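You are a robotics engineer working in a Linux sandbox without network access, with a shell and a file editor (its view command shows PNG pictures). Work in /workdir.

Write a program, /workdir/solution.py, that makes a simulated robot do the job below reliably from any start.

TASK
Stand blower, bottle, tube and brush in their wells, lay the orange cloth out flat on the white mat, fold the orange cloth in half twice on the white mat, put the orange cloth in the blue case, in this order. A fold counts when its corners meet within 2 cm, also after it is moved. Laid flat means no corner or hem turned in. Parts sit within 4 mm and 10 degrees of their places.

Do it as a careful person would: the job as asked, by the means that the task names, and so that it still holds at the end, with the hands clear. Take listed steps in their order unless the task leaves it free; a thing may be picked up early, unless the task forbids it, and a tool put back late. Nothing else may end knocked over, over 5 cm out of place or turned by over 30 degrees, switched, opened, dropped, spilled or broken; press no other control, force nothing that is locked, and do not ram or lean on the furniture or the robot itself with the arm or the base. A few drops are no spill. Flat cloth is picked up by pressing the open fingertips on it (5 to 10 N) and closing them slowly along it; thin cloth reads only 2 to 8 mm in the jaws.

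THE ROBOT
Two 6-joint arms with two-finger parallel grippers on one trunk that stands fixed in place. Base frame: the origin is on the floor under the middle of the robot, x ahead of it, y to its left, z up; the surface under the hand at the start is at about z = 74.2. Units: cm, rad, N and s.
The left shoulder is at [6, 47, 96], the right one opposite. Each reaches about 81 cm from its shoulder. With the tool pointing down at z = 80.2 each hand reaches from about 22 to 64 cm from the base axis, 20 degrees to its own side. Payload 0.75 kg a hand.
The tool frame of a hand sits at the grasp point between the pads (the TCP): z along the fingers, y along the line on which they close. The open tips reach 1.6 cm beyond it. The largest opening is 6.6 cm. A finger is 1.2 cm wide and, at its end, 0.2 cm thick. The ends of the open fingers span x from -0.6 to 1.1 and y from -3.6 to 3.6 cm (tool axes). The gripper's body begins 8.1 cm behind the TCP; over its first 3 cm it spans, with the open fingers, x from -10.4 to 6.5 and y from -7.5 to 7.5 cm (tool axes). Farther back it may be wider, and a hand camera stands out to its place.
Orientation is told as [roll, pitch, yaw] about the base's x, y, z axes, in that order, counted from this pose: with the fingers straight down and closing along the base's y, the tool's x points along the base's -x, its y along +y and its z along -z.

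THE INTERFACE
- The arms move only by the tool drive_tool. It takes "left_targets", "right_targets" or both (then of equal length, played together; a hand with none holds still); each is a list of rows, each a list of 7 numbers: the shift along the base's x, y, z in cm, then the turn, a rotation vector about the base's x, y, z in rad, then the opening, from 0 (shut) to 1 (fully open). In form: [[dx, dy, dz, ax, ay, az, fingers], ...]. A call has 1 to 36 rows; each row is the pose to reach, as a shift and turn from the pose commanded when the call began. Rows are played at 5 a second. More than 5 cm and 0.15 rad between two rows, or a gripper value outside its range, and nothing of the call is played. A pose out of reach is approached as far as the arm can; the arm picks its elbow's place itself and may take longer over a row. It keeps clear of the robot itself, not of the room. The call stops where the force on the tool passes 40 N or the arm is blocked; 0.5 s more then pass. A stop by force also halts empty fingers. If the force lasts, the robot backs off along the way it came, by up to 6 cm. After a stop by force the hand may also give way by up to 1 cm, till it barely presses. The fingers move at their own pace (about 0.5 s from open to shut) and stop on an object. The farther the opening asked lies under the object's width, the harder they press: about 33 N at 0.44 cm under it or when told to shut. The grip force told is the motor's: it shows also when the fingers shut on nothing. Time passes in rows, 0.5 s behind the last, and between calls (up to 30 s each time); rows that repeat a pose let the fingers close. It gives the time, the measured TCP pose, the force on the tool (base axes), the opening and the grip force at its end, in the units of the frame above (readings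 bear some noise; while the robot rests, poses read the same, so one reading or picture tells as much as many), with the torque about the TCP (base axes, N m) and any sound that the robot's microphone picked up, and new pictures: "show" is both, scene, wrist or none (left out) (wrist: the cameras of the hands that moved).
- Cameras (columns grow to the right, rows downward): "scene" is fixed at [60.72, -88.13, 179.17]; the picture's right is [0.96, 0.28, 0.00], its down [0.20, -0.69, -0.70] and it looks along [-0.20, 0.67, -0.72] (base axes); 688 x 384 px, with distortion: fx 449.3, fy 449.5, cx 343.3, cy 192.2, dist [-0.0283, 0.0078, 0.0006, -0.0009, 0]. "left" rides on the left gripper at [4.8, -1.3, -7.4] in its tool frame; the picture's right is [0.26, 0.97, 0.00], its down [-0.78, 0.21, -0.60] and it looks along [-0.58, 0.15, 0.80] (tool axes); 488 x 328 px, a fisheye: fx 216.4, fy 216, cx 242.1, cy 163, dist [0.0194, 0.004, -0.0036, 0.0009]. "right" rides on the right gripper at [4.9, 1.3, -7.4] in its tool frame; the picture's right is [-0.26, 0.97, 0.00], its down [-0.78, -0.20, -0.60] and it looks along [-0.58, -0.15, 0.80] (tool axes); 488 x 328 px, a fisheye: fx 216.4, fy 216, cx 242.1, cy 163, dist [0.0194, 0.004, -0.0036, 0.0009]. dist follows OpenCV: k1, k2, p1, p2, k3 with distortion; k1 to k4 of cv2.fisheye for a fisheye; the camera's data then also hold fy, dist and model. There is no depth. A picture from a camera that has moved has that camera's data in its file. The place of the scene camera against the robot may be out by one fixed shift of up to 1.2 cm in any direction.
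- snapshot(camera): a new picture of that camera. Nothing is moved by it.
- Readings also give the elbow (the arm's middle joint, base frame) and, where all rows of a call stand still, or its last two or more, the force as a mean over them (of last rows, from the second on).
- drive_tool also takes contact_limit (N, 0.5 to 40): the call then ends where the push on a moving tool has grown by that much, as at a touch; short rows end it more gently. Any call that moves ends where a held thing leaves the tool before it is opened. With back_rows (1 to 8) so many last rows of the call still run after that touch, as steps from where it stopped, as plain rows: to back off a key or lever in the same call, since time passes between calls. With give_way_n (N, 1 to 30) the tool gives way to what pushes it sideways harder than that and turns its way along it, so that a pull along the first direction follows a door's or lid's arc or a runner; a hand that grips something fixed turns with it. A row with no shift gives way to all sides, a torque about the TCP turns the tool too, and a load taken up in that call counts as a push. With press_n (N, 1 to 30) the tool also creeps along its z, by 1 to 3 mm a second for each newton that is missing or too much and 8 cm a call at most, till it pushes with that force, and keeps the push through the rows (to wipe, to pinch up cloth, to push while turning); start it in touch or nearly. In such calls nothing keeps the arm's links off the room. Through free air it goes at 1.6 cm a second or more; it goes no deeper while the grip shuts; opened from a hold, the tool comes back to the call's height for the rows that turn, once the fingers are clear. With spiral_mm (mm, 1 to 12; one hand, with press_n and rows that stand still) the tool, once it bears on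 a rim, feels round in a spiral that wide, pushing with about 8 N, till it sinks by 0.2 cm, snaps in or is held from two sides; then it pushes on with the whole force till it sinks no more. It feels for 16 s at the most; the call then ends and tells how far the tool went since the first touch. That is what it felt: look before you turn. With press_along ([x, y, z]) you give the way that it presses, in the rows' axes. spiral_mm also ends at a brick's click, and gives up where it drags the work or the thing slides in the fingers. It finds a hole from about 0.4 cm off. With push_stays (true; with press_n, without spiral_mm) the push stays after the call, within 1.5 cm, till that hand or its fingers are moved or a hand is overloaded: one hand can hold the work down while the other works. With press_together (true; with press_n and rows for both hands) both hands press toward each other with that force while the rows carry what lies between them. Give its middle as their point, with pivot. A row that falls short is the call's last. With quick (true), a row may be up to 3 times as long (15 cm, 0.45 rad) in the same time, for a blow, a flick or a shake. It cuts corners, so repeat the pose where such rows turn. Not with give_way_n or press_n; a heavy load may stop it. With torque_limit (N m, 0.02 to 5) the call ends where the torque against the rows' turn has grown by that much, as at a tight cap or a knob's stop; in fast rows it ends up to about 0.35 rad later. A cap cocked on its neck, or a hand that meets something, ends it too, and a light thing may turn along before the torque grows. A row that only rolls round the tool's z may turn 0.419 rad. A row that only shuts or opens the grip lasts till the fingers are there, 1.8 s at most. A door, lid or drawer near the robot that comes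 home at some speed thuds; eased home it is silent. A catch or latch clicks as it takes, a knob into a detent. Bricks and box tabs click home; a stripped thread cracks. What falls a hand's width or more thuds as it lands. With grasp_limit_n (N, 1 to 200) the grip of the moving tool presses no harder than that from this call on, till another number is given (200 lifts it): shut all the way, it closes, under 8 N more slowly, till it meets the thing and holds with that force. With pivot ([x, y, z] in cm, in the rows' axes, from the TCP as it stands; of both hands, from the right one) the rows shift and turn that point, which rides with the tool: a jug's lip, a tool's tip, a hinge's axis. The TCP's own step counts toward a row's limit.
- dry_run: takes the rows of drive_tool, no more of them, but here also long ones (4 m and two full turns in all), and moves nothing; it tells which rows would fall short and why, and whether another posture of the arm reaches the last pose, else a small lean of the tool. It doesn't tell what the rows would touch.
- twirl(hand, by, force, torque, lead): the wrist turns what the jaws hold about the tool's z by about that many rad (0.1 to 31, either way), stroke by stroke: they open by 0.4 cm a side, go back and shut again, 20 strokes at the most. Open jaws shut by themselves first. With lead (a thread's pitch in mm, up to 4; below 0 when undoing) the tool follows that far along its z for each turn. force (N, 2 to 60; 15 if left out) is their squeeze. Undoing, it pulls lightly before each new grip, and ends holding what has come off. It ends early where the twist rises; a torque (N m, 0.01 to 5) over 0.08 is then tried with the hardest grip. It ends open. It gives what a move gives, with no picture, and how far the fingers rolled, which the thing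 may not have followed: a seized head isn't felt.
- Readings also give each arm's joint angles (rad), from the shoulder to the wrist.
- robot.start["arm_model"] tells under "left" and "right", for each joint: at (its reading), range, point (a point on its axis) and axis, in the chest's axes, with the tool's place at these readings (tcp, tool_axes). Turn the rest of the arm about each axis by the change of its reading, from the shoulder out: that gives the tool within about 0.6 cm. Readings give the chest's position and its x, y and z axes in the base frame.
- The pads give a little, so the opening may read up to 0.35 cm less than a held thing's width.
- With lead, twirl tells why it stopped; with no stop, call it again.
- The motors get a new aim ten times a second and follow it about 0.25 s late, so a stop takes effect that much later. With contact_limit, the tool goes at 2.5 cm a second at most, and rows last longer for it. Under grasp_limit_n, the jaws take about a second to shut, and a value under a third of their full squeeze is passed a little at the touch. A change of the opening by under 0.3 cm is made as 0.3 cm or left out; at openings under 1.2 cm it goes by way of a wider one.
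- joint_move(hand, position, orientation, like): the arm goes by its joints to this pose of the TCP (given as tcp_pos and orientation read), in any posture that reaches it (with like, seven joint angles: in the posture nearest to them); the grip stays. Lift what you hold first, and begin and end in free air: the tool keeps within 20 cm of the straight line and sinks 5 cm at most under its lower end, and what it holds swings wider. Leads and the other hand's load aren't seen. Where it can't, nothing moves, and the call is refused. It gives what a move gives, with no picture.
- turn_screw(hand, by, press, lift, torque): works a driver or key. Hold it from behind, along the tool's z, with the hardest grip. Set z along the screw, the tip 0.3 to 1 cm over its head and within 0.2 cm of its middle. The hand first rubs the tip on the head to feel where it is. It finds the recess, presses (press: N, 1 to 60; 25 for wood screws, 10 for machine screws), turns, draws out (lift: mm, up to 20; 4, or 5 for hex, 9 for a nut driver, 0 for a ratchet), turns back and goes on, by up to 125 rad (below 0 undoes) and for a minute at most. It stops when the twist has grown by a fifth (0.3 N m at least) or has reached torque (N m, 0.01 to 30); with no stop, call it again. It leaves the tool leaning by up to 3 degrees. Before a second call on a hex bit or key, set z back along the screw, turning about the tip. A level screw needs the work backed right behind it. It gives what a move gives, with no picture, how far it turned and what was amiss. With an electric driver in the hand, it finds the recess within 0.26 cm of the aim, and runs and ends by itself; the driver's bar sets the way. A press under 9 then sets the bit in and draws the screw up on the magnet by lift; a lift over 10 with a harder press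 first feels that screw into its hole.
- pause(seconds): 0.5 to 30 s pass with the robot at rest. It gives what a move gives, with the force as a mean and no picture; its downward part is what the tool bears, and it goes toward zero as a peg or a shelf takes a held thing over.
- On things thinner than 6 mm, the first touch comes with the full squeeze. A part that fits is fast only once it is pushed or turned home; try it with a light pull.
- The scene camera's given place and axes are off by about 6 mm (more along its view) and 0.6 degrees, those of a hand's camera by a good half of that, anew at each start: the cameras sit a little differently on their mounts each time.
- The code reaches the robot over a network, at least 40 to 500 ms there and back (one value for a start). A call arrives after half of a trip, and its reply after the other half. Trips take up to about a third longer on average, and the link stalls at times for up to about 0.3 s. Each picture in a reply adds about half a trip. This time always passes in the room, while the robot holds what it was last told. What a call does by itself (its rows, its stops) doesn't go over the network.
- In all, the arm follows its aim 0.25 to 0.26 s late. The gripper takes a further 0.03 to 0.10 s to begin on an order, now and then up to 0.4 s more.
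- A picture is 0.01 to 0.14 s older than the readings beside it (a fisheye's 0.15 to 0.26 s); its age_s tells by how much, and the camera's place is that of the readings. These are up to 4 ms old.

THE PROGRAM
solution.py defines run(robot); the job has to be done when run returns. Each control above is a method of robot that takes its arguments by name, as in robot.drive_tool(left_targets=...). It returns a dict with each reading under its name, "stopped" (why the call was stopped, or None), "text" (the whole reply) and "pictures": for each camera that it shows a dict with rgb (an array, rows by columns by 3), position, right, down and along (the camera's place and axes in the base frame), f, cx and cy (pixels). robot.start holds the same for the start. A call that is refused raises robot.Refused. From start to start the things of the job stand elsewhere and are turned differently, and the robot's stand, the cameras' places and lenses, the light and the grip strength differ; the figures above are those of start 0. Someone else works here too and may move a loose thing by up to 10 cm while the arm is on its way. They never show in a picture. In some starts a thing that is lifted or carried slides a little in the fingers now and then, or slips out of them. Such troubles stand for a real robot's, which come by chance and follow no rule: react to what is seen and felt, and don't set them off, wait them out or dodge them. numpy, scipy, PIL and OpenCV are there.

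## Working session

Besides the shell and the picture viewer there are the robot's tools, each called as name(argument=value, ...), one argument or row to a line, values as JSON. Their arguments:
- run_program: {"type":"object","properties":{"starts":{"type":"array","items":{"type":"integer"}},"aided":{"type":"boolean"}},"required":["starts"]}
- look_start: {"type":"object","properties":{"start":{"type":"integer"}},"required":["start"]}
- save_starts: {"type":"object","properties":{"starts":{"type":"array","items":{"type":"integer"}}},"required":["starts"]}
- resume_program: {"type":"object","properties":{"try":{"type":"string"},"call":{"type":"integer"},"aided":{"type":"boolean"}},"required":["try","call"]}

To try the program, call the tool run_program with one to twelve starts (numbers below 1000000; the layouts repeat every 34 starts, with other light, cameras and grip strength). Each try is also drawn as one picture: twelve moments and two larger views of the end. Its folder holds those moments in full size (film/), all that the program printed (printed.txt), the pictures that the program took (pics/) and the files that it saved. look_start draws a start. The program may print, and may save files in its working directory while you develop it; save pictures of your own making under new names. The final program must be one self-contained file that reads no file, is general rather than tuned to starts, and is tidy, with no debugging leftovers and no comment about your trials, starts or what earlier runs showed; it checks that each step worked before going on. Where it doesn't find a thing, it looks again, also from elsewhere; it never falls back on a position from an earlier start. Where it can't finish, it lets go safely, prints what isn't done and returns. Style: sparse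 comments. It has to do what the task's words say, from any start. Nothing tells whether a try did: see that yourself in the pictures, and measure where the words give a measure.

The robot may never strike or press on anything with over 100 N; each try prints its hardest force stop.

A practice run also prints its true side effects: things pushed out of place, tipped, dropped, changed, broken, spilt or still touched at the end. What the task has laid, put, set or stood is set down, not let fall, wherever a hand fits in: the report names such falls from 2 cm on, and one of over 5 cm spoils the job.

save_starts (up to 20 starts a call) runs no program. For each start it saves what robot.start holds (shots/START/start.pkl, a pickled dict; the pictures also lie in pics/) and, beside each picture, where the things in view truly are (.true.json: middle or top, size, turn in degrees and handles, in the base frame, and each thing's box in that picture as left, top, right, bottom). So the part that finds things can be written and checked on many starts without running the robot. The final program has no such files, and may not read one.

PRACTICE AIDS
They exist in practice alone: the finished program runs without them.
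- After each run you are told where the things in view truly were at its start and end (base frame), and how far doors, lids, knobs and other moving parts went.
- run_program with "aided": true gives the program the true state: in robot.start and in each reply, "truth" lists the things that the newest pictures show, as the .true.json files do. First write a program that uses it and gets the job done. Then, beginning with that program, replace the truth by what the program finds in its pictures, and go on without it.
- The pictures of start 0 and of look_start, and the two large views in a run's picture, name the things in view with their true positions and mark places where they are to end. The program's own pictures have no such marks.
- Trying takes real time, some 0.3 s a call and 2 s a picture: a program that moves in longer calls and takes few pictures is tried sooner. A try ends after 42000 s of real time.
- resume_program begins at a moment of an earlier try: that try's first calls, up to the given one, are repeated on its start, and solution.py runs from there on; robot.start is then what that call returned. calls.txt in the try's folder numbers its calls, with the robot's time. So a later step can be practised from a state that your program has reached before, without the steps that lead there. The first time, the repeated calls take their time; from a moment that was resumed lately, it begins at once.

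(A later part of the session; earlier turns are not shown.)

```bash
cd /workdir && for s in 70 73 ; do echo "=== $s"; awk '/^CALL/{f=1} f' runs/116_start$s/log.txt | grep -v "^  File\|^ *~\|^    " | cut -c1-250 | head -n 90; done
```

```text
=== 70
CALL [256]
SEEN 0 415.9 area 196 True (0.24, 80.1) 0:0.00*0 1:0.00 2:0.02 3:0.01 4:0.00 5:0.16 6:0.19 7:0.01
   shape 0 [ 8.14 24.81 14.03 17.12] [1.38 0.97 4.1  0.18] 2.79 CALL [264]
   true mid [35.2  40.34] 0:(-2.9 -2.0 -0.1) 1:(4.4 -6.1 -0.1) 2:(-3.6 -3.0 2.9) 3:(2.1 10.9 0.0) pairs [ 8.29  9.09 15.34 13.84  3.26 17.14] [] top 80.1
STEP spread_once
drape 6 0 [-11.31  47.74] -2.18 -3.27
  down [ 0.08  0.11 -0.22 74.17  9.4 ]
  closing None [(0.18, 26.2)]
  pinched mid [34.65 40.59] 0:(-2.3 -2.4 -0.1) 1:(4.9 -6.3 -0.1) 2:(-3.0 -2.4 2.7) 3:(0.4 11.1 0.3) pairs [ 8.19  9.24 14.13 13.77  2.89 17.98] [(0.2, 17.2)] top 80.1
SEEN 1 458.5 area 281 True (0.35, 78.1) 0:0.00 1:0.00 2:0.00 3:0.77*1
   shape 0 [17.37 20.04 13.23 29.69] [1.54 1.4  2.5  0.23] 1.6 CALL [281]
   true mid [45.42 12.49] 0:(1.6 1.7 0.1) 1:(-2.3 14.0 0.7) 2:(3.0 0.8 0.1) 3:(-2.4 -16.5 0.1) pairs [12.92 14.24 18.12 18.63  1.66 30.51] [] top 78.1
STEP spread_once
lay 3 1 0.03 False [0, 1] -0.04 1.0 0
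  down [-0.02  0.05 -0.01 74.12  7.8 ] [ 0.22  0.09  0.42 74.58  6.2 ]
  closing None [(0.26, 17.4), (1.03, 14.6)]
  pinched mid [46.25 12.22] 0:(0.8 1.8 0.1) 1:(-1.1 11.9 0.5) 2:(2.2 0.9 0.1) 3:(-1.9 -14.5 0.0) pairs [10.28 11.49 15.94 16.52  1.66 26.42] [(0.26, 17.7), (1.03, 14.5)] top 77.6
   pull 11.69 11.62 4.25
   pull 12.29 12.25 0.75
   pull 12.89 12.97 2.65
   pull 13.49 13.21 3.9
SEEN 2 502.7 area 402 True (0.49, 77.6) 0:0.01 1:0.00*3 2:0.06 3:0.21*1 4:0.83*0
   shape 0 [25.1   2.51 34.83 31.59] [0.48 2.84 0.8  2.92] 2.63 CALL [305]
   true mid [56.7   1.07] 0:(-13.2 -0.2 0.1) 1:(10.2 16.8 0.8) 2:(0.2 -2.8 0.1) 3:(2.6 -13.9 0.1) pairs [28.93 22.01 11.36 20.91 13.65 31.63] [] top 77.6
STEP spread_once
lay 3 4 0.79 True [0, 3] -0.87 -1.0 0
  down [ 0.41 -0.21  0.44 74.97  7.8 ] [ 0.12  0.33  0.42 74.45  6.8 ]
  down [ 0.11  0.03  0.06 74.92  6.2 ] [ 0.02 -0.23  0.06 74.43  8.3 ]
  closing None [(0.23, 17.3), (0.42, 5.7)]
  pinched mid [56.6   0.84] 0:(-10.9 -0.3 0.1) 1:(8.2 16.4 0.6) 2:(0.5 -2.5 0.1) 3:(2.2 -13.6 0.1) pairs [25.52 20.54 11.15 18.67 11.61 30.6 ] [(0.23, 17.4), (0.23, 16.9)] top 77.0
SEEN 3 551.5 area 815 True (0.96, 75.8) 0:0.31*0 1:0.38*3 2:0.71*2 3:0.67*1
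   shape 0 [27.85 28.69 29.34 28.46] [-0.31  1.02  0.86  0.77] 0.34 CALL [329]
   true mid [46.5   1.39] 0:(-13.0 -15.4 0.1) 1:(-15.2 13.0 0.9) 2:(13.6 15.2 0.1) 3:(14.4 -12.8 0.1) pairs [28.5  28.89 28.01 27.52 40.55 39.27] [] top 75.8
STEP smooth
  stroke 1 2 1.11 True
  down [ 0.28  0.16 10.39 74.7   6.8 ] [  0.27  -0.08 -13.14  74.61   5.7 ]
   stroked mid [46.7   2.22] 0:(-13.0 -16.1 0.1) 1:(-15.4 12.1 0.9) 2:(12.8 16.6 0.0) 3:(15.8 -12.5 0.1) pairs [28.31 28.57 29.25 29.02 41.65 39.74] [(0.0, 25.5), (0.0, 25.5)] top 75.5
  down [ 0.11  0.09  9.64 74.72  3.8 ] [  0.12  -0.14 -12.87  74.67   4.8 ]
   stroked mid [47.15  1.12] 0:(-13.9 -14.8 0.1) 1:(-14.9 13.5 0.9) 2:(14.2 15.4 0.1) 3:(14.6 -14.0 0.1) pairs [28.33 29.17 29.4  28.51 41.25 40.34] [(0.0, 25.9), (0.0, 24.6)] top 75.1
  stroke 0 3 1.34 True
  down [ 0.05  0.04  0.04 74.27  3.2 ] [ 0.01 -0.02 -0.24 74.42  4.8 ]
   stroked mid [47.17  2.32] 0:(-13.8 -15.4 0.1) 1:(-15.0 14.6 0.0) 2:(14.2 14.7 0.1) 3:(14.7 -13.8 0.1) pairs [30.02 29.2  28.5  28.54 41.11 41.09] [(0.0, 25.5), (0.0, 23.8)] top 75.2
  down [ 0.02  0.07 -0.05 74.32  3.9 ] [-0.05 -0.12 -0.23 74.42  4.1 ]
   stroked mid [47.32  1.59] 0:(-13.5 -16.1 0.0) 1:(-15.1 13.8 0.6) 2:(13.9 15.4 0.1) 3:(14.6 -13.1 0.1) pairs [29.95 29.05 28.51 28.26 41.75 40.07] [(0.0, 23.5), (0.0, 24.7)] top 75.3
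  stroke 1 0 1.95 True
  down [  0.2   -0.04 -10.42  74.31   5.6 ] [ -0.01   0.1  -15.26  74.8    5.  ]
   stroked mid [47.05  1.92] 0:(-14.0 -15.3 0.1) 1:(-15.1 13.7 0.7) 2:(14.1 14.9 0.1) 3:(15.0 -13.2 0.1) pairs [29.03 29.23 28.11 29.08 41.25 40.37] [(0.0, 23.8), (0.0, 25.7)] top 75.3
  down [  0.11   0.09 -10.4   74.36   5.  ] [  0.21  -0.28 -15.79  74.92   5.1 ]
   stroked mid [47.7   1.69] 0:(-12.9 -16.2 0.1) 1:(-16.1 13.0 0.7) 2:(13.2 15.2 0.1) 3:(15.9 -12.0 0.1) pairs [29.38 29.49 27.32 29.1  40.89 40.61] [(0.0, 25.4), (0.0, 24.4)] top 75.5
LOST OutOfReach('the right hand cannot reach [ 59. -10.  77.]') k") else 1)
<run_path>.OutOfReach: the right hand cannot reach [ 59. -10.  77.]

FAILED ion.py", line 2438, in follow
<run_path>.OutOfReach: the right hand cannot reach [ 59. -10.  79.]

FAILED 646.8 w(paths, grips, rest, **options)
<run_path>.OutOfReach: the right hand cannot reach [ 59. -10.  79.]

=== 73
CALL [286]
SEEN 0 464.4 area 170 True (0.21, 79.7) 0:0.00 1:0.07 2:0.00 3:0.54 4:0.00 5:0.04*3
   shape 0 [11.88 25.71  4.96 18.6 ] [ 1.5   0.69  0.87 -0.24] 1.13 CALL [294]
   true mid [39.42 39.17] 0:(-2.7 -0.9 -0.1) 1:(2.9 -8.8 -0.1) 2:(-4.7 -5.2 5.4) 3:(4.4 14.9 0.1) pairs [ 9.68 10.05 22.69 17.32  7.26 23.75] [] top 79.7
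STEP spread_once
drape 5 1 [-5.47 50.11] -0.91 3.19
  down [ 0.1  -0.14 -0.02 74.27  7.8 ]
  closing None [(1.13, 13.1)]
  pinched mid [39.87 38.95] 0:(-3.1 -0.7 -0.1) 1:(2.5 -8.6 -0.1) 2:(-4.8 -3.9 3.0) 3:(5.5 13.1 -0.1) pairs [ 9.68  9.22 20.12 16.26  4.77 21.91] [(1.13, 13.0)] top 79.3
SEEN 1 504.5 area 323 True (0.4, 77.7) 0:0.71*3 1:0.00 2:0.28 3:0.33*1 4:0.05
   shape 0 [10.93 19.55 18.11 36.38] [2.37 1.03 1.7  2.56] 1.5 CALL [310]
   true mid [39.47 10.52] 0:(2.4 7.0 0.1) 1:(-2.0 14.3 -0.1) 2:(2.6 -3.5 0.1) 3:(-2.9 -17.8 0.1) pairs [ 8.61 18.48 15.23 25.26 10.5  32.11] [] top 77.7
STEP spread_once
lay 3 0 0.31 False [0, 0] 0.18 -1.0 0
  down [ 0.14 -0.02  0.19 74.34  9.6 ] [ 0.08  0.04 -0.45 74.27 11.1 ]
  closing None [(0.27, 16.1), (0.24, 19.9)]
  pinched mid [39.47 10.95] 0:(2.4 6.5 0.1) 1:(-3.1 12.5 0.1) 2:(2.6 -4.0 0.1) 3:(-1.8 -15.1 0.1) pairs [ 8.14 17.46 11.94 22.   10.5  27.63] [(0.27, 16.3), (0.25, 17.1)] top 77.7
   pull 11.65 11.53 4.75
   pull 12.25 12.41 -1.5
   pull 12.85 12.7 3.25
   pull 13.45 13.32 -0.55
   pull 14.05 14.05 1.0
   pull 14.65 14.76 3.7
   pull 15.25 15.24 1.7
   pull 15.85 15.8 0.7
   pull 16.45 16.38 -0.15
   pull 17.05 16.88 0.1
SEEN 2 557.4 area 468 True (0.58, 77.2) 0:0.00 1:0.54*3 2:0.86*2 3:0.59*1 4:0.00
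   shape 0 [28.08 26.28  7.09 38.6 ] [3.34 0.39 1.33 0.47] 1.04 CALL [343]
   true mid [40.07  2.72] 0:(-3.6 0.4 0.1) 1:(-3.5 21.8 -0.1) 2:(12.8 -2.9 0.1) 3:(-5.6 -19.2 0.1) pairs [21.4  29.59 24.52 19.6  16.73 40.95] [] top 77.2
STEP spread_once
lay 3 2 3.23 True [0, 0] 0.56 1.0 0
  down [ 0.28 -0.23 -0.52 74.31  7.5 ] [ 0.21  0.2   0.52 74.59  6.4 ]
  closing None [(0.0, 8.0), (0.24, 22.3)]
  pinched mid [40.12  3.  ] 0:(-3.7 0.1 0.1) 1:(-2.3 19.8 -0.1) 2:(11.6 -0.4 0.1) 3:(-5.7 -19.4 0.1) pairs [19.75 24.52 25.7  19.6  15.31 39.35] [(0.0, 8.0), (0.25, 17.3)] top 77.0
LOST Lost('the cloth did not come between the fingers') 
SEEN 3 588.6 area 477 True (0.59, 76.9) 0:0.00 1:0.00 2:0.36*3 3:0.72*2 4:0.74*1 5:0.00
   shape 0 [28.37 19.43 11.6  43.05] [3.48 0.38 0.47 3.54] 2.39 CALL [360]
   true mid [39.99  2.87] 0:(-3.5 0.2 0.1) 1:(-3.6 21.6 -0.1) 2:(12.8 -2.5 0.1) 3:(-5.5 -19.3 0.1) pairs [21.4  29.15 24.84 19.6  16.52 40.94] [] top 76.9
STEP spread_once
lay 4 3 3.04 True [0, 1] 0.82 1.0 0
  down [ 0.22 -0.35 -0.17 74.31  7.8 ] [ 0.26 -0.12  0.03 74.56  6.4 ]
  down [-0.12  0.36  0.3  74.34  6.5 ] [-0.15  0.46  0.4  74.64  5.8 ]
  down [-0.16 -0.29 -0.21 74.32  9.2 ] [ 0.09 -0.26 -0.34 74.62  5.8 ]
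  closing None [(0.22, 22.9), (0.22, 32.5)]
  pinched mid [39.29  3.22] 0:(-2.9 -0.1 0.1) 1:(-5.1 19.1 0.0) 2:(12.9 0.8 1.0) 3:(-4.9 -19.7 0.1) pairs [19.34 25.69 27.02 19.6  15.75 38.7 ] [(0.24, 16.7), (0.24, 17.4)] top 76.6
SEEN 4 634.8 area 807 True (0.95, 75.3) 0:0.50*3 1:0.76*2 2:0.79*1 3:0.93*0
   shape 0 [29.35 29.14 27.11 28.2 ] [0.42 0.47 0.59 0.27] 0.51 CALL [387]
   true mid [50.47  0.6 ] 0:(-14.2 14.5 0.1) 1:(13.3 14.8 0.1) 2:(14.8 -14.4 0.6) 3:(-13.8 -14.8 0.1) pairs [27.5  29.24 28.61 29.3  40.94 40.13] [] top 75.3
STEP smooth
  stroke 0 3 1.6 True
  down [-0.19  0.16 -0.25 74.32  4.1 ] [ 0.03 -0.11 -0.03 74.36  3.7 ]
   stroked mid [50.42  0.97] 0:(-14.3 15.1 0.0) 1:(13.3 14.4 0.1) 2:(14.8 -14.8 0.6) 3:(-13.9 -14.7 0.1) pairs [27.61 29.24 28.7  29.8  41.73 39.83] [(0.0, 23.9), (0.0, 25.7)] top 75.3
  down [-0.14 -0.1   0.44 74.34  5.  ] [ 0.07  0.05  0.03 74.34  4.  ]
   stroked mid [50.47  0.2 ] 0:(-14.6 14.3 0.1) 1:(13.3 15.2 0.1) 2:(15.1 -13.8 0.6) 3:(-13.7 -15.6 0.0) pairs [27.91 29.06 28.86 29.91 40.89 40.96] [(0.0, 22.8), (0.0, 23.2)] top 75.3
  stroke 3 2 2.69 True
  down [  0.24   0.03 -23.73  74.62   3.6 ] [-0.09 -0.09  8.59 74.33  4.  ]
   stroked mid [51.07  0.6 ] 0:(-14.3 15.3 0.1) 1:(15.0 13.5 0.1) 2:(14.5 -14.2 0.5) 3:(-15.1 -14.5 0.1) pairs [29.36 27.71 29.6  29.81 41.23 41.11] [(0.0, 23.2), (0.0, 25.8)] top 75.0
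LOST OutOfReach('the left hand cannot reach [60. 14. 77.]') quick") else 1)
<run_path>.OutOfReach: the left hand cannot reach [60. 14. 77.]

FAILED olution.py", line 2438, in follow
<run_path>.OutOfReach: the left hand cannot reach [60. 14. 79.]

FAILED 674.9 ollow(paths, grips, rest, **options)
<run_path>.OutOfReach: the left hand cannot reach [60. 14. 79.]
```

```bash
cd /workdir && cat src/d_items.py src/b_survey.py
```

```text
# ---------------------------------------------------------------- handling the items

PAD = np.array([0.26, 0.0, 0.6])
HAND_CORNERS = np.array([*itertools.product((-10.4, 6.5), (-7.5, 7.5), (-8.1, -12, -16, -20)), (7.5, 0, -6.5)])


class Lost(Trouble):
    """A thing is no longer where it was seen or held."""


def hand_gap(pose, opening, balls):
    """How near the hand comes to balls given as rows of (x, y, z, radius)."""
    x, y, z = ((balls[:, :3] - pose[0]) @ pose[1]).T
    back, out = TIP[2] - z, np.abs(y) - opening / 2
    finger = np.max([np.abs(x - 0.26) - 0.5 - 0.3 * np.clip(back, 0, 6), -out, 0.9 * (out - 0.3 - 0.45 * np.maximum(back, 0)), -back], 0)
    body = np.max([x - 6.5, -10.4 - x, np.abs(y) - 7.5, z + 8.1], 0)
    camera = norm(np.c_[x - 5.2, y / 1.5, z + 8.5]) - 3
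    return np.min(np.min([finger, body, camera], 0) - balls[:, 3], initial=9.0)


class ItemHands(Cell):
    """Finds the items, brings them over to the right hand by way of the mat and stands them in their wells."""

    def __init__(self, robot):
        super().__init__(robot)
        self.items, self.packed = kit(), []
        self.case = None
        self.heap = np.zeros((0, 4))
        self.held = self.holder = None

    # -- looking

    def take_turn(self, arm):
        other = self.left if arm is self.right else self.right
        if norm(other.pose[0] - self.home(other)[0]) > 3:
            self.park(other)

    def rise(self, arm, z=89.0):
        p, R = arm.pose
        if p[2] < z - 0.5:
            self.go(arm, (at_height(p, z), R))

    def viewpoint(self, arm, target, height, swing=0.0, back=0.25, dip=0.42):
        """A pose from which the target shows well clear of the fingers, or None."""
        yaw = bearing(target - arm.shoulder) + swing
        for back in np.arange(back, 1.6, 0.1):
            R = attitude(yaw, max(np.arctan(back) - dip, -0.15))
            pose = at_height(target - back * height * heading(yaw), TABLE_Z + height) - R @ arm.mount[0], R
            if arm.reaches(pose) and self.room(pose) > 1:
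                return pose
        return None

    def look_at(self, arm, target, height=27.0, swing=0.0):
        pose = self.viewpoint(arm, target, height, swing)
        if pose is None:
            return None
        self.take_turn(arm)
        self.rise(arm)
        self.go(arm, pose, grip=1.0, step=3.5, rest=2)
        return self.look(arm)

    def lookouts(self, last=None):
        """Pictures of the place where a thing was last, then of the whole table."""
        places = [] if last is None else [(last, 27, 0.5), (last, 27, -0.5)]
        places += [(self.mat.point(x, y), 36, swing) for x, y, swing in (
            (12, 34, 0), (8, 24, 0.6), (12, 44, -0.6), (-10, 40, 0), (0, 0, 0), (0, -30, 0), (15, -15, 0.5), (-12, -48, 0))]
        for target, height, swing in places:
            view = self.look_at(min(self.arms, key=lambda arm: norm(target - arm.shoulder) + 14 * arm.side), target, height, swing)
            if view:
                yield view

    def note_heap(self, view):
        grid = Grid(self.mat.point(0, 30), (24, 30), 1.0)
        cloth = ndimage.binary_opening(likeness(grid.draw(view, view.colours(), TABLE_Z + 2))[..., ORANGE] > 0.5, np.ones((4, 4)))
        if cloth.sum() > 60:
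            xy = grid.xy[::2, ::2][cloth[::2, ::2]]
            self.heap = np.c_[at_height(xy, TABLE_Z + 2), np.ones(len(xy))]

    def ground(self, item, point):
        """The height of what the item rests on at this point."""
        if self.case.gap(point) > 0:
            return self.mat.ground(point)
        on_foam = self.case.local(point)[0] > Case.HALF and norm((point - self.case.well(item))[:2]) > 1.2
        return Case.FOAM if on_foam else Case.FLOOR

    def find(self, item, views, fallen=False):
        return item.find(views, self.mat, self.ground, fallen or not item.upright)

    def locate(self, item, fallen=False):
        """Finds the item, and on the way the others that stand about."""
        views = []
        for view in self.lookouts(item.foot):
            views = views[-1:] + [view]
            self.note_heap(view)
            found = [other for other in self.items if other not in self.packed and self.find(other, views, fallen and other is item)]
            log("locate", item.name, [(o.name, o.foot, o.axis[2].round(1), round(o.share, 2)) for o in found])  #D
            if item in found and len(views) == 2:
                return
            fallen = fallen or (item.foot is not None and len(views) == 2)
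        if fallen:
            raise Trouble(f"the {item.name} is nowhere to be seen")
        self.locate(item, True)

    def see_case(self, view):
        """Keeps the case's place if the picture shows it well enough."""
        free = [item.name for item in self.items if item not in self.packed]
        fits = [self.case.matched(view, free or list(Case.WELLS))] if self.case else [(0.0, None)]
        if fits[0][0] < 0.6 and (guess := Case.guess(view, self.mat)):
            fits.append(guess.matched(view, free or list(Case.WELLS)))
        share, case = max(fits, key=lambda fit: fit[0])
        log("  case", case and case.place, round(share, 2))  #D
        if share < (0.6 if free else 0.4):
            return False
        self.place_case(case)
        return True

    def place_case(self, case):
        self.case = case
        for item in self.packed:
            item.foot = case.well(item)

    def locate_case(self):
        for height, swing in ((24, 0), (34, 0.6), (34, -0.6)):
            rough = self.case if self.case and not swing else Case.guess(self.scene(), self.mat)
            target = rough.point(Case.END - 3, 0, 0) if rough else self.mat.point(5, -30)
            view = self.look_at(self.right, target, height, swing)
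            if view and self.see_case(view):
                return
        raise Trouble("the case's wells are not to be seen")

    # -- planning

    def room(self, pose):
        """How far the hand's body keeps from the table, the case, the walls and the robot's stand."""
        corners = pose[0] + HAND_CORNERS @ pose[1].T
        x, y = self.mat.local(corners).T
        below = np.where(self.case.gap(corners) < 5, Case.RIM - 1.5, TABLE_Z) if self.case else Case.RIM
        stand = np.maximum(corners[:, 0] - STAND_X, corners[:, 2] - STAND_Z)
        return min(FAR_WALL - x.max(), SIDE_WALL - y.max(), np.min(corners[:, 2] - below), stand.min())

    def obstacles(self, but=None):
        return np.vstack([self.heap] + [item.spheres() for item in self.items if item is not but and item.foot is not None])

    @staticmethod
    def opening_for(item):
        return min(FULL_OPEN, item.width + 2.2)

    @staticmethod
    def grasp_pose(item, foot, yaw, tilt):
        R = attitude(yaw, tilt)
        return foot + item.hold * UP - R @ PAD, R

    @staticmethod
    def stand_off(item, pose):
        p, R = pose
        return p + (item.top - item.hold + 3) * UP - (3 + 5 * norm(R[:2, 2])) * np.cross(R[:, 1], UP), R

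    def clearance(self, pose, above, opening, balls):
        gaps = [hand_gap((pose[0] + s * (above[0] - pose[0]), pose[1]), opening, balls) for s in (0, 0.3, 0.6, 1)]
        return min(*gaps, self.room(pose) - 1)

    def approach(self, arm, item, foot, tilts, opening, margin=0.0):
        """The clearest (yaw, tilt) at which the hand can hold the item standing at foot, or None."""
        balls, radial, options = self.obstacles(item), bearing(foot - arm.shoulder), []
        for swing, tilt in itertools.product(np.linspace(-1.5, 1.5, 21), tilts):
            pose = self.grasp_pose(item, foot, radial + swing, tilt)
            if arm.reach(pose) < EASY_REACH + 0.8 - margin:
                above = self.stand_off(item, pose)
                gap = self.clearance(pose, above, opening, balls)
                if gap > 0.5 + 0.2 * margin:
                    cost = 2 * abs(tilt) + 0.2 * abs(swing) + 1.5 * max(0, 1.8 - gap) + 0.2 * max(0, arm.reach(pose) - 55)
                    options.append((cost, radial + swing, tilt, pose, above))
        for _, yaw, tilt, pose, above in sorted(options, key=lambda option: option[0]):
            if arm.reaches(pose, above):
                return yaw, tilt
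        return None

    def mat_places(self, item, cost):
        """Places on the mat, the least crowded and costly first."""
        balls = self.obstacles(item)

        def crowding(foot):
            return max(0, 15 - np.min(norm((balls[:, :3] - foot)[:, :2]), initial=15)) + max(0, 8 - self.case.gap(foot))

        places = [self.mat.point(x, y) for x in np.arange(-16.5, 17, 1.5) for y in np.arange(-16.5, 17, 1.5)]
        return sorted(places, key=lambda foot: crowding(foot) + cost(foot))

    def free_place(self, arm, item, tilt, start, aside=False):
        """A place on the mat with the hand's yaw there: out of the way, or where the right hand can take the item."""
        def cost(foot):
            own = arm.reach(self.grasp_pose(item, foot, bearing(foot - arm.shoulder), tilt))
            right = 0 if aside else norm((foot - self.right.shoulder)[:2])
            return max(0, own - 55) + max(0, right - 53) + 0.2 * norm(foot - self.mat.point(-6, 14 if aside else -4))

        for foot in self.mat_places(item, cost)[:400:2]:
            way = self.approach(arm, item, foot, [tilt], self.opening_for(item), 1.0)
            if way and arm.passes(start, self.grasp_pose(item, foot + 3 * UP, *way)):
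                return foot, way[0]
        raise Trouble(f"there is no room on the mat for the {item.name}")

    def way_to_well(self, item):
        """How the right hand takes the item so that it can also stand it in its well, or None."""
        for margin, tilt in itertools.product((1.5, 0.5), np.arange(0, 0.75, 0.1)):
            way = self.approach(self.right, item, item.foot, [tilt], self.opening_for(item))
            if way and self.approach(self.right, item, self.case.well(item), [tilt], item.width + 0.9, margin):
                return way
        return None

    # -- holding

    def close_on(self, arm, item):
        width = 2 * item.radius(item.hold)
        self.fingers({arm: min(1.0, (width + 0.5) / FULL_OPEN)})
        self.fingers({arm: 0.0}, rows=1, grasp_limit_n=item.squeeze)
        self.fingers({arm: 0.0}, rows=1)
        p, R = arm.pose
        foot, axis = (item.foot - p) @ R, item.axis @ R
        self.held, self.holder = (foot * [1, 0, 1], unit(axis * [1, 0, 1])), (arm, item)
        log("  closed", arm.opening, self.reading[arm.name + "_grasp_force"], foot, axis)  #D
        self.check_grip(arm, item)

    def check_grip(self, arm, item):
        if arm.opening < item.radius(item.hold):
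            p, R = arm.pose
            item.foot = at_height(p + R @ self.held[0], TABLE_Z)
            raise Lost(f"the {item.name} is not in the hand")

    def inspect(self, arm, item):
        """Sees whether the item has slid or swung in the fingers; gives the picture."""
        self.check_grip(arm, item)
        view = self.look(arm)
        p, R = view.tool
        foot, axis, zero = p + R @ self.held[0], R @ self.held[1], np.zeros(3)
        slide, side = np.r_[axis, zero], np.r_[0.04 * R[:, 1], zero]
        swing = [np.r_[0.15 * np.cross(axis, R[:, 1]), zero], np.r_[zero, 0.08 * R[:, 1]]]
        squash = np.eye(3) - np.outer(R[:, 1], R[:, 1]) * np.clip(1 - (view.opening + 0.36) / item.width, 0, 0.3)
        fits = [item.match([view], foot, axis, np.array(freedom), reaches, squash) for freedom, reaches in (
            ([0.1 * slide, side], (3, 1.5)), ([0.8 * slide, side], (16, 8, 3, 1.5)), ([0.8 * slide, side, *swing], (16, 8, 3, 1.5)))]
        best = np.argmax([fit[0][0] - handicap for fit, handicap in zip(fits, (0, 0.1, 0.2))])
        log("  held", view.opening, np.array([f[0][0] for f in fits]), best, (fits[2][1] - foot) @ R, (fits[2][2] - axis) @ R, tr(self, item, foot))  #D
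        if best and fits[best][0][0] > 0.35:
            self.held = (fits[best][1] - p) @ R, fits[best][2] @ R
        return view

    def pick(self, arm, item, pose_for, above):
        """Takes the item at the pose that pose_for gives for it, coming from above."""
        self.take_turn(arm)
        self.rise(arm)
        self.go(arm, (at_height(above[0], max(above[0][2], 89)), above[1]), above, grip=1.0, step=3, rest=2)
        view, foot, axis = self.look(arm), item.foot, item.axis
        if not self.find(item, [view]) or norm(item.foot - foot) + 3 * norm(item.axis - axis) > 1.2:
            raise Lost(f"the {item.name} is not where it was")
        log("  before", item.foot - foot, round(item.share, 2), tr(self, item, item.foot))  #D
        p, R = pose_for(item)
        self.fingers({arm: self.opening_for(item) / FULL_OPEN}, rows=1)
        if self.go(arm, (p + 3 * UP, R), (p + 1.2 * UP, R), step=1.5, contact_limit=14):
            raise Lost(f"something is in the way to the {item.name}")
        shares, foot, _ = item.match([self.look(arm)], item.foot, item.axis, 0.3 * np.eye(6)[:2])
        log("  around", foot - item.foot, shares, tr(self, item, foot), arm.pose[0] - p)  #D
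        if shares[0] < 0.15:
            raise Lost(f"the {item.name} is not between the fingers")
        item.foot = foot
        self.lower(arm, pose_for(item), (0.7, 0.3, 0))
        self.close_on(arm, item)

    def pick_standing(self, arm, item, yaw, tilt):
        def pose_for(item):
            return self.grasp_pose(item, item.foot, yaw, tilt)

        self.pick(arm, item, pose_for, self.stand_off(item, pose_for(item)))

    def holding_pose(self, foot, yaw):
        """The pose at which the held item stands upright with its foot there."""
        in_hand, axis = self.held
        R = attitude(yaw, np.arctan2(-axis[0], -axis[2]))
        return foot - R @ in_hand, R

    def foot_in(self, pose):
        return pose[0] + pose[1] @ self.held[0]

    def carry(self, arm, item, goal, lowest):
        """Takes the item to above a pose, its foot at lowest or as much higher as what is in the way needs."""
        balls, best = self.obstacles(item), (-np.inf, None)
        for z, inward in itertools.product(np.arange(lowest, TABLE_Z + 15, 1.5), (0, 7, 14)):
            first, last = ((p + (z - self.foot_in((p, R))[2]) * UP, R) for p, R in (arm.pose, goal))
            p, R = arm.sweep(first, last, [0.5])[0]
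            via = p - inward * heading(bearing(p - arm.shoulder)), R
            poses = arm.sweep(first, via, np.linspace(0.16, 1, 11)) + arm.sweep(via, last, np.linspace(0, 0.84, 11))
            feet = np.array([self.foot_in(pose) for pose in poses])
            beside = norm(feet[:, None, :2] - balls[:, :2]) - (item.width / 2 if item.upright else item.top)
            gap = min(np.min(np.maximum(beside, z - balls[:, 2]) - balls[:, 3], initial=9),
                      z - np.where(self.case.gap(feet) < item.width, Case.RIM, MAT_Z).max(),
                      0.3 + min(hand_gap(pose, arm.opening, balls) for pose in poses))
            if gap > best[0] and all(arm.inverse(*pose) is not None for pose in [first, last] + poses[::3]):
                best = gap, (first, via, last)
                if gap > 1.5:
                    break
        if best[0] < 0.3:
            raise OutOfReach(f"there is no way to carry the {item.name}")
        log("  carry at", z, inward, best[0], self.foot_in(goal))  #D
        self.go(arm, best[1][0], step=1.5)
        self.inspect(arm, item)
        self.go(arm, *best[1][1:], step=2, rest=2)

    def let_go(self, arm, item, opening):
        self.fingers({arm: min(1.0, (arm.opening + 0.7) / FULL_OPEN)}, rows=1)
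        self.fingers({arm: min(1.0, opening / FULL_OPEN)}, rows=1, grasp_limit_n=200)
        self.held, (p, R) = None, arm.pose
        self.go(arm, (p + 2.5 * UP, R), self.stand_off(item, (p, R)), step=1.5)

    def set_down(self, arm, item, foot, yaw):
        self.carry(arm, item, self.holding_pose(foot, yaw), MAT_Z + 2)
        self.inspect(arm, item)
        self.lower(arm, self.holding_pose(foot, yaw), (1.1, 0.6))
        self.go(arm, self.holding_pose(foot - 0.2 * UP, yaw), step=0.3, contact_limit=9)
        log("  set", self.foot_in(arm.pose) - foot, arm.force, tr(self, item, foot))  #D
        item.foot, item.axis = at_height(self.foot_in(arm.pose), MAT_Z), UP
        self.let_go(arm, item, self.opening_for(item))

    def put_back(self, arm, item):
        tilt = np.arctan2(-self.held[1][0], -self.held[1][2])
        self.set_down(arm, item, *self.free_place(arm, item, tilt, arm.pose))

    # -- the wells

    def insert(self, item):
        """Stands the held item in its well; gives whether it went in."""
        arm = self.right
        for _ in range(6):
            well = self.case.well(item)
            way = self.approach(arm, item, well, [np.arctan2(-self.held[1][0], -self.held[1][2])], item.width + 0.9)
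            if not way:
                break
            yaw = way[0]
            self.carry(arm, item, self.holding_pose(well + heading(yaw), yaw), Case.RIM + 3)
            if not self.see_case(self.inspect(arm, item)):
                self.go(arm, (arm.pose[0] + 8 * UP, arm.pose[1]), rest=2)
                self.see_case(self.inspect(arm, item))
                continue
            if norm(self.case.well(item) - well) > 1.0:
                continue
            well = self.case.well(item)
            rim = at_height(well, Case.FOAM)
            self.lower(arm, self.holding_pose(rim, yaw), (2.0, 1.2, 0.7, 0.35))
            log("  over", self.foot_in(arm.pose) - rim, tr(self, item, self.foot_in(arm.pose)), arm.force)  #D
            stopped = self.go(arm, self.holding_pose(rim - 1.1 * UP, yaw), step=0.3, contact_limit=9)
            log("  in", bool(stopped), self.foot_in(arm.pose) - rim, arm.force)  #D
            if self.foot_in(arm.pose)[2] > Case.FOAM - 0.6:
                reply = self.call("drive_tool", right_targets=[[0.0] * 7] * 3, press_n=6, press_along=[0, 0, -1], spiral_mm=4)
                log("  spiral", reply["text"].split("t:")[0][:200], reply["stopped"], self.foot_in(arm.pose) - rim, arm.force, reply["t"])  #D
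            self.inspect(arm, item)
            if Case.FLOOR + 0.25 < self.foot_in(arm.pose)[2] < Case.FOAM - 0.6:
                self.go(arm, self.holding_pose(well - 0.1 * UP, yaw), step=0.5, contact_limit=10)
                self.inspect(arm, item)
            log("  home", self.foot_in(arm.pose) - well, arm.force, tr(self, item, well))  #D
            if self.foot_in(arm.pose)[2] < Case.FLOOR + 0.8:
                item.foot, item.axis = well, UP
                self.let_go(arm, item, item.width + 0.9)
                return True
        self.put_back(arm, item)
        return False

    def in_well(self, item):
        self.fingers({self.right: 1.0}, rows=1)
        view, well = self.look(self.right), self.case.well(item)
        shares, foot, _ = item.match([view], well, UP, 0.5 * np.eye(6)[:2])
        log("  in well", shares, foot - well, tr(self, item, well))  #D
        return shares[0] > 0.25 and norm(foot - well) < 0.6

    # -- fallen items

    def lying_pose(self, item, foot, axis, R):
        p = foot + item.hold * axis - R @ PAD
        lowest = (p + R @ TIP)[2] - 0.5 * abs(R[2, 0])
        return p + max(0, self.ground(item, p) + 0.15 - lowest) * UP, R

    def lying_grasp(self, arm, item, foot, axis, attitudes):
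        """The first of these attitudes at which the hand can take the item lying there, or None."""
        balls = np.vstack([self.obstacles(item), self.case.spheres()])
        for R in attitudes:
            pose = self.lying_pose(item, foot, axis, R)
            above = pose[0] + 9 * UP, R
            if self.clearance(pose, above, item.width + 1.5, balls) > 0.2 and arm.reaches(pose, above):
                return R
        return None

    def pick_lying(self, arm, item, R):
        def pose_for(item):
            return self.lying_pose(item, item.foot, item.axis, R)

        self.pick(arm, item, pose_for, (pose_for(item)[0] + 9 * UP, R))

    def stand_up(self, item):
        """A hand that leans over the item's top swings it upright; where none can, the item is first laid better."""
        def over_the_top(axis):
            return [attitude(bearing(axis), lean) for lean in (-0.72, -0.62, -0.52)]

        arms = sorted(self.arms, key=lambda arm: norm(item.foot - arm.shoulder))
        for arm in arms:
            R = self.lying_grasp(arm, item, item.foot, item.axis, over_the_top(item.axis))
            if R is not None:
                self.pick_lying(arm, item, R)
                return self.put_back(arm, item)
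        leans = sorted(itertools.product(np.arange(-0.4, 0.66, 0.1), (0, 0.3, -0.3, 0.6, -0.6), (0, np.pi)),
                       key=lambda option: abs(option[0]) + 2 * abs(option[1]))
        for arm in arms:
            R = self.lying_grasp(arm, item, item.foot, item.axis, [attitude(bearing(item.axis) + skew + flip, lean) for lean, skew, flip in leans])
            if R is not None:
                return self.lay_better(arm, item, R, over_the_top)
        raise Trouble(f"the fallen {item.name} is out of reach")

    def lay_better(self, arm, item, R, attitudes_for):
        along = np.cross(R[:, 1], UP) * np.sign(np.cross(R[:, 1], UP) @ item.axis)
        start = item.foot + item.hold * item.axis + 4 * UP, R
        for middle in self.mat_places(item, lambda place: 0.3 * norm(place - self.mat.point(-10, 7 * arm.side)))[:60]:
            for swing in (0, 0.5, -0.5, 1.0, -1.0, 1.4, -1.4, 1.9, -1.9):
                axis = heading(bearing(middle - arm.shoulder) + swing)
                foot = middle + item.width / 2 * UP - item.hold * axis
                goal = self.lying_pose(item, foot, axis, rot(UP * (bearing(axis) - bearing(along))) @ R)
                if (self.lying_grasp(arm, item, foot, axis, attitudes_for(axis)) is not None
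                        and self.lying_grasp(arm, item, foot, axis, [goal[1]]) is not None and arm.passes(start, goal)):
                    self.pick_lying(arm, item, R)
                    self.carry(arm, item, goal, MAT_Z + item.width / 2 + 2)
                    self.lower(arm, goal, (1.0, 0.4, -0.1), contact_limit=10)
                    item.foot, item.axis = foot, axis
                    return self.let_go(arm, item, self.opening_for(item))
        raise Trouble(f"there is no room on the mat for the fallen {item.name}")

    # -- the whole way of an item

    def fetch(self, item):
        """The left hand brings the item to the mat, or else sets aside what hems it in; gives whether it was the item."""
        others = [other for other in self.items if other not in self.packed and other.foot is not None and other.upright]
        for thing in sorted(others, key=lambda other: norm(other.foot - item.foot)):
            way = self.approach(self.left, thing, thing.foot, np.arange(0, 1.05, 0.1), self.opening_for(thing), 0.8)
            if way:
                start = self.grasp_pose(thing, thing.foot + 3 * UP, *way)
                foot, yaw = self.free_place(self.left, thing, way[1], start, thing is not item)
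                log(thing.name, "left", way, foot, yaw)  #D
                self.pick_standing(self.left, thing, *way)
                self.set_down(self.left, thing, foot, yaw)
                return thing is item
        raise Trouble(f"the {item.name} is out of reach")

    def rid_hand(self):
        """Sets a held item down on the mat, or else on whatever lies under it."""
        arm, item = self.holder
        try:
            self.put_back(arm, item)
        except Trouble:
            if self.held and arm.opening > item.radius(item.hold):
                p, R = arm.pose
                self.go(arm, (p + (TABLE_Z - self.foot_in((p, R))[2]) * UP, R), step=0.6, contact_limit=9)
                item.foot = self.foot_in(arm.pose)
            self.let_go(arm, item, FULL_OPEN)

    def pack(self, item):
        seen = False
        for _ in range(14):
            try:
                if not seen:
                    self.locate(item)
                seen = False
                if not item.upright:
                    self.stand_up(item)
                elif norm(item.foot - self.case.well(item)) < 1.2:
                    return self.packed.append(item)
                elif way := self.way_to_well(item):
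                    log(item.name, "way", way, self.reading["t"])  #D
                    self.pick_standing(self.right, item, *way)
                    if self.insert(item) and self.in_well(item):
                        return self.packed.append(item)
                    self.locate_case()
                else:
                    seen = self.fetch(item)
            except Lost as lost:
                log("LOST", lost, self.reading["t"])  #D
                self.held = None
                self.fingers({arm: max(arm.grip, 0.5) for arm in self.arms}, grasp_limit_n=200)
            except OutOfReach:
                log("UNREACHED", traceback.format_exc()[-400:])  #D
                if self.held:
                    self.rid_hand()
                self.park(*self.arms)
        raise Trouble(f"the {item.name} is not in its well")


# ---------------------------------------------------------------- getting to know the workplace

class Cell(Rig):
    """The robot in its workplace, with everything measured against the mat."""

    def __init__(self, robot):
        super().__init__(robot)
        self.mat = None

    def home(self, arm):
        p = arm.shoulder + np.array([25.0, -9.0 * arm.side, 6.0])
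        return p, attitude(bearing(p - arm.shoulder))

    def park(self, *arms):
        routes = {}
        for arm in arms:
            p, R = arm.pose
            routes[arm] = [(at_height(p, max(p[2], 92.0)), R), self.home(arm)]
        self.move(routes, step=3.5)

    def radial(self, arm, p, tilt=0.0, roll=0.0):
        return np.asarray(p, float), attitude(bearing(p - arm.shoulder), tilt, roll)

    def find_mat(self):
        start = self.robot.start
        views = [self.scene(start)] + [arm.view(start) for arm in self.arms]
        for lean in (0.0, 0.3, None):
            self.mat = Mat.find(views)
            if self.mat:
                return
            if lean is None:
                raise Trouble("the white mat is not to be seen")
            for arm in self.arms:
                self.go(arm, (self.home(arm)[0] + 6 * UP, attitude(-arm.side * (0.9 - 2 * lean), lean)))
                views.append(self.look(arm))
            views.append(self.scene())

    def calibration_views(self, arm, plan):
        views = []
        for reach, turn, z, tilt, roll in plan:
            yaw = bearing(self.mat.centre - arm.shoulder) + arm.side * turn
            pose = at_height(arm.shoulder + reach * heading(yaw), z), attitude(yaw, tilt, arm.side * roll)
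            try:
                self.go(arm, pose, step=3.5, rest=2)
            except OutOfReach:
                continue
            views.append(self.look(arm))
        return views

    def calibrate(self):
        self.find_mat()
        plans = ([(32, 0.0, 101, 0.05, 0.0), (40, 0.45, 101, -0.25, -1.1), (50, 0.35, 99, 0.0, -1.0), (50, 0.0, 100, -0.3, 0.0),
                  (47, -0.2, 96, 0.0, 0.9), (40, -0.15, 94, 0.4, 0.6), (46, 0.0, 108, 0.35, -0.4)],
                 [(36, 0.2, 104, 0.0, -0.4), (52, 0.1, 97, -0.2, -0.5), (44, -0.1, 99, 0.1, 0.5), (36, -0.1, 96, 0.2, 0.2)])
        self.park(*self.arms)
        for arm in self.arms:
            views = []
            for plan in plans:
                views += self.calibration_views(arm, plan)
                if views and arm.calibrate(views, self.mat) < 0.45:
                    break
            else:
                raise Trouble(f"the {arm.name} camera does not make out the mat")
            if arm is self.left:
                self.mat = Mat(self.mat.centre[:2] - arm.errors[6:8], self.mat.yaw)
                arm.errors[6:8] = 0
                arm.calibrate(views, self.mat)
            self.park(arm)
        self.calibrate_scene()

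    def calibrate_scene(self):
        given = self.scene()
        prior = np.r_[[1.5] * 3, [0.015] * 3]
        x = np.zeros(6)

        def moved(x):
            return given.placed(given.p + x[:3], rot(x[3:]) @ given.R)

        for reach in (14, 6, 3):
            points, pixels, normal = self.mat.edges_in(moved(x), reach)
            x = optimize.least_squares(
                lambda x: np.r_[((moved(x).project(points) - pixels) * normal).sum(1), 0.5 * x / prior],
                x, x_scale=prior, loss="soft_l1", f_scale=reach / 8).x
        view = moved(x)
        self.scene_pose = view.p, view.R
        whites = self.mat.white_in(view)
        if len(whites) > 20:
            self.scene_white = np.median(whites, 0)
```

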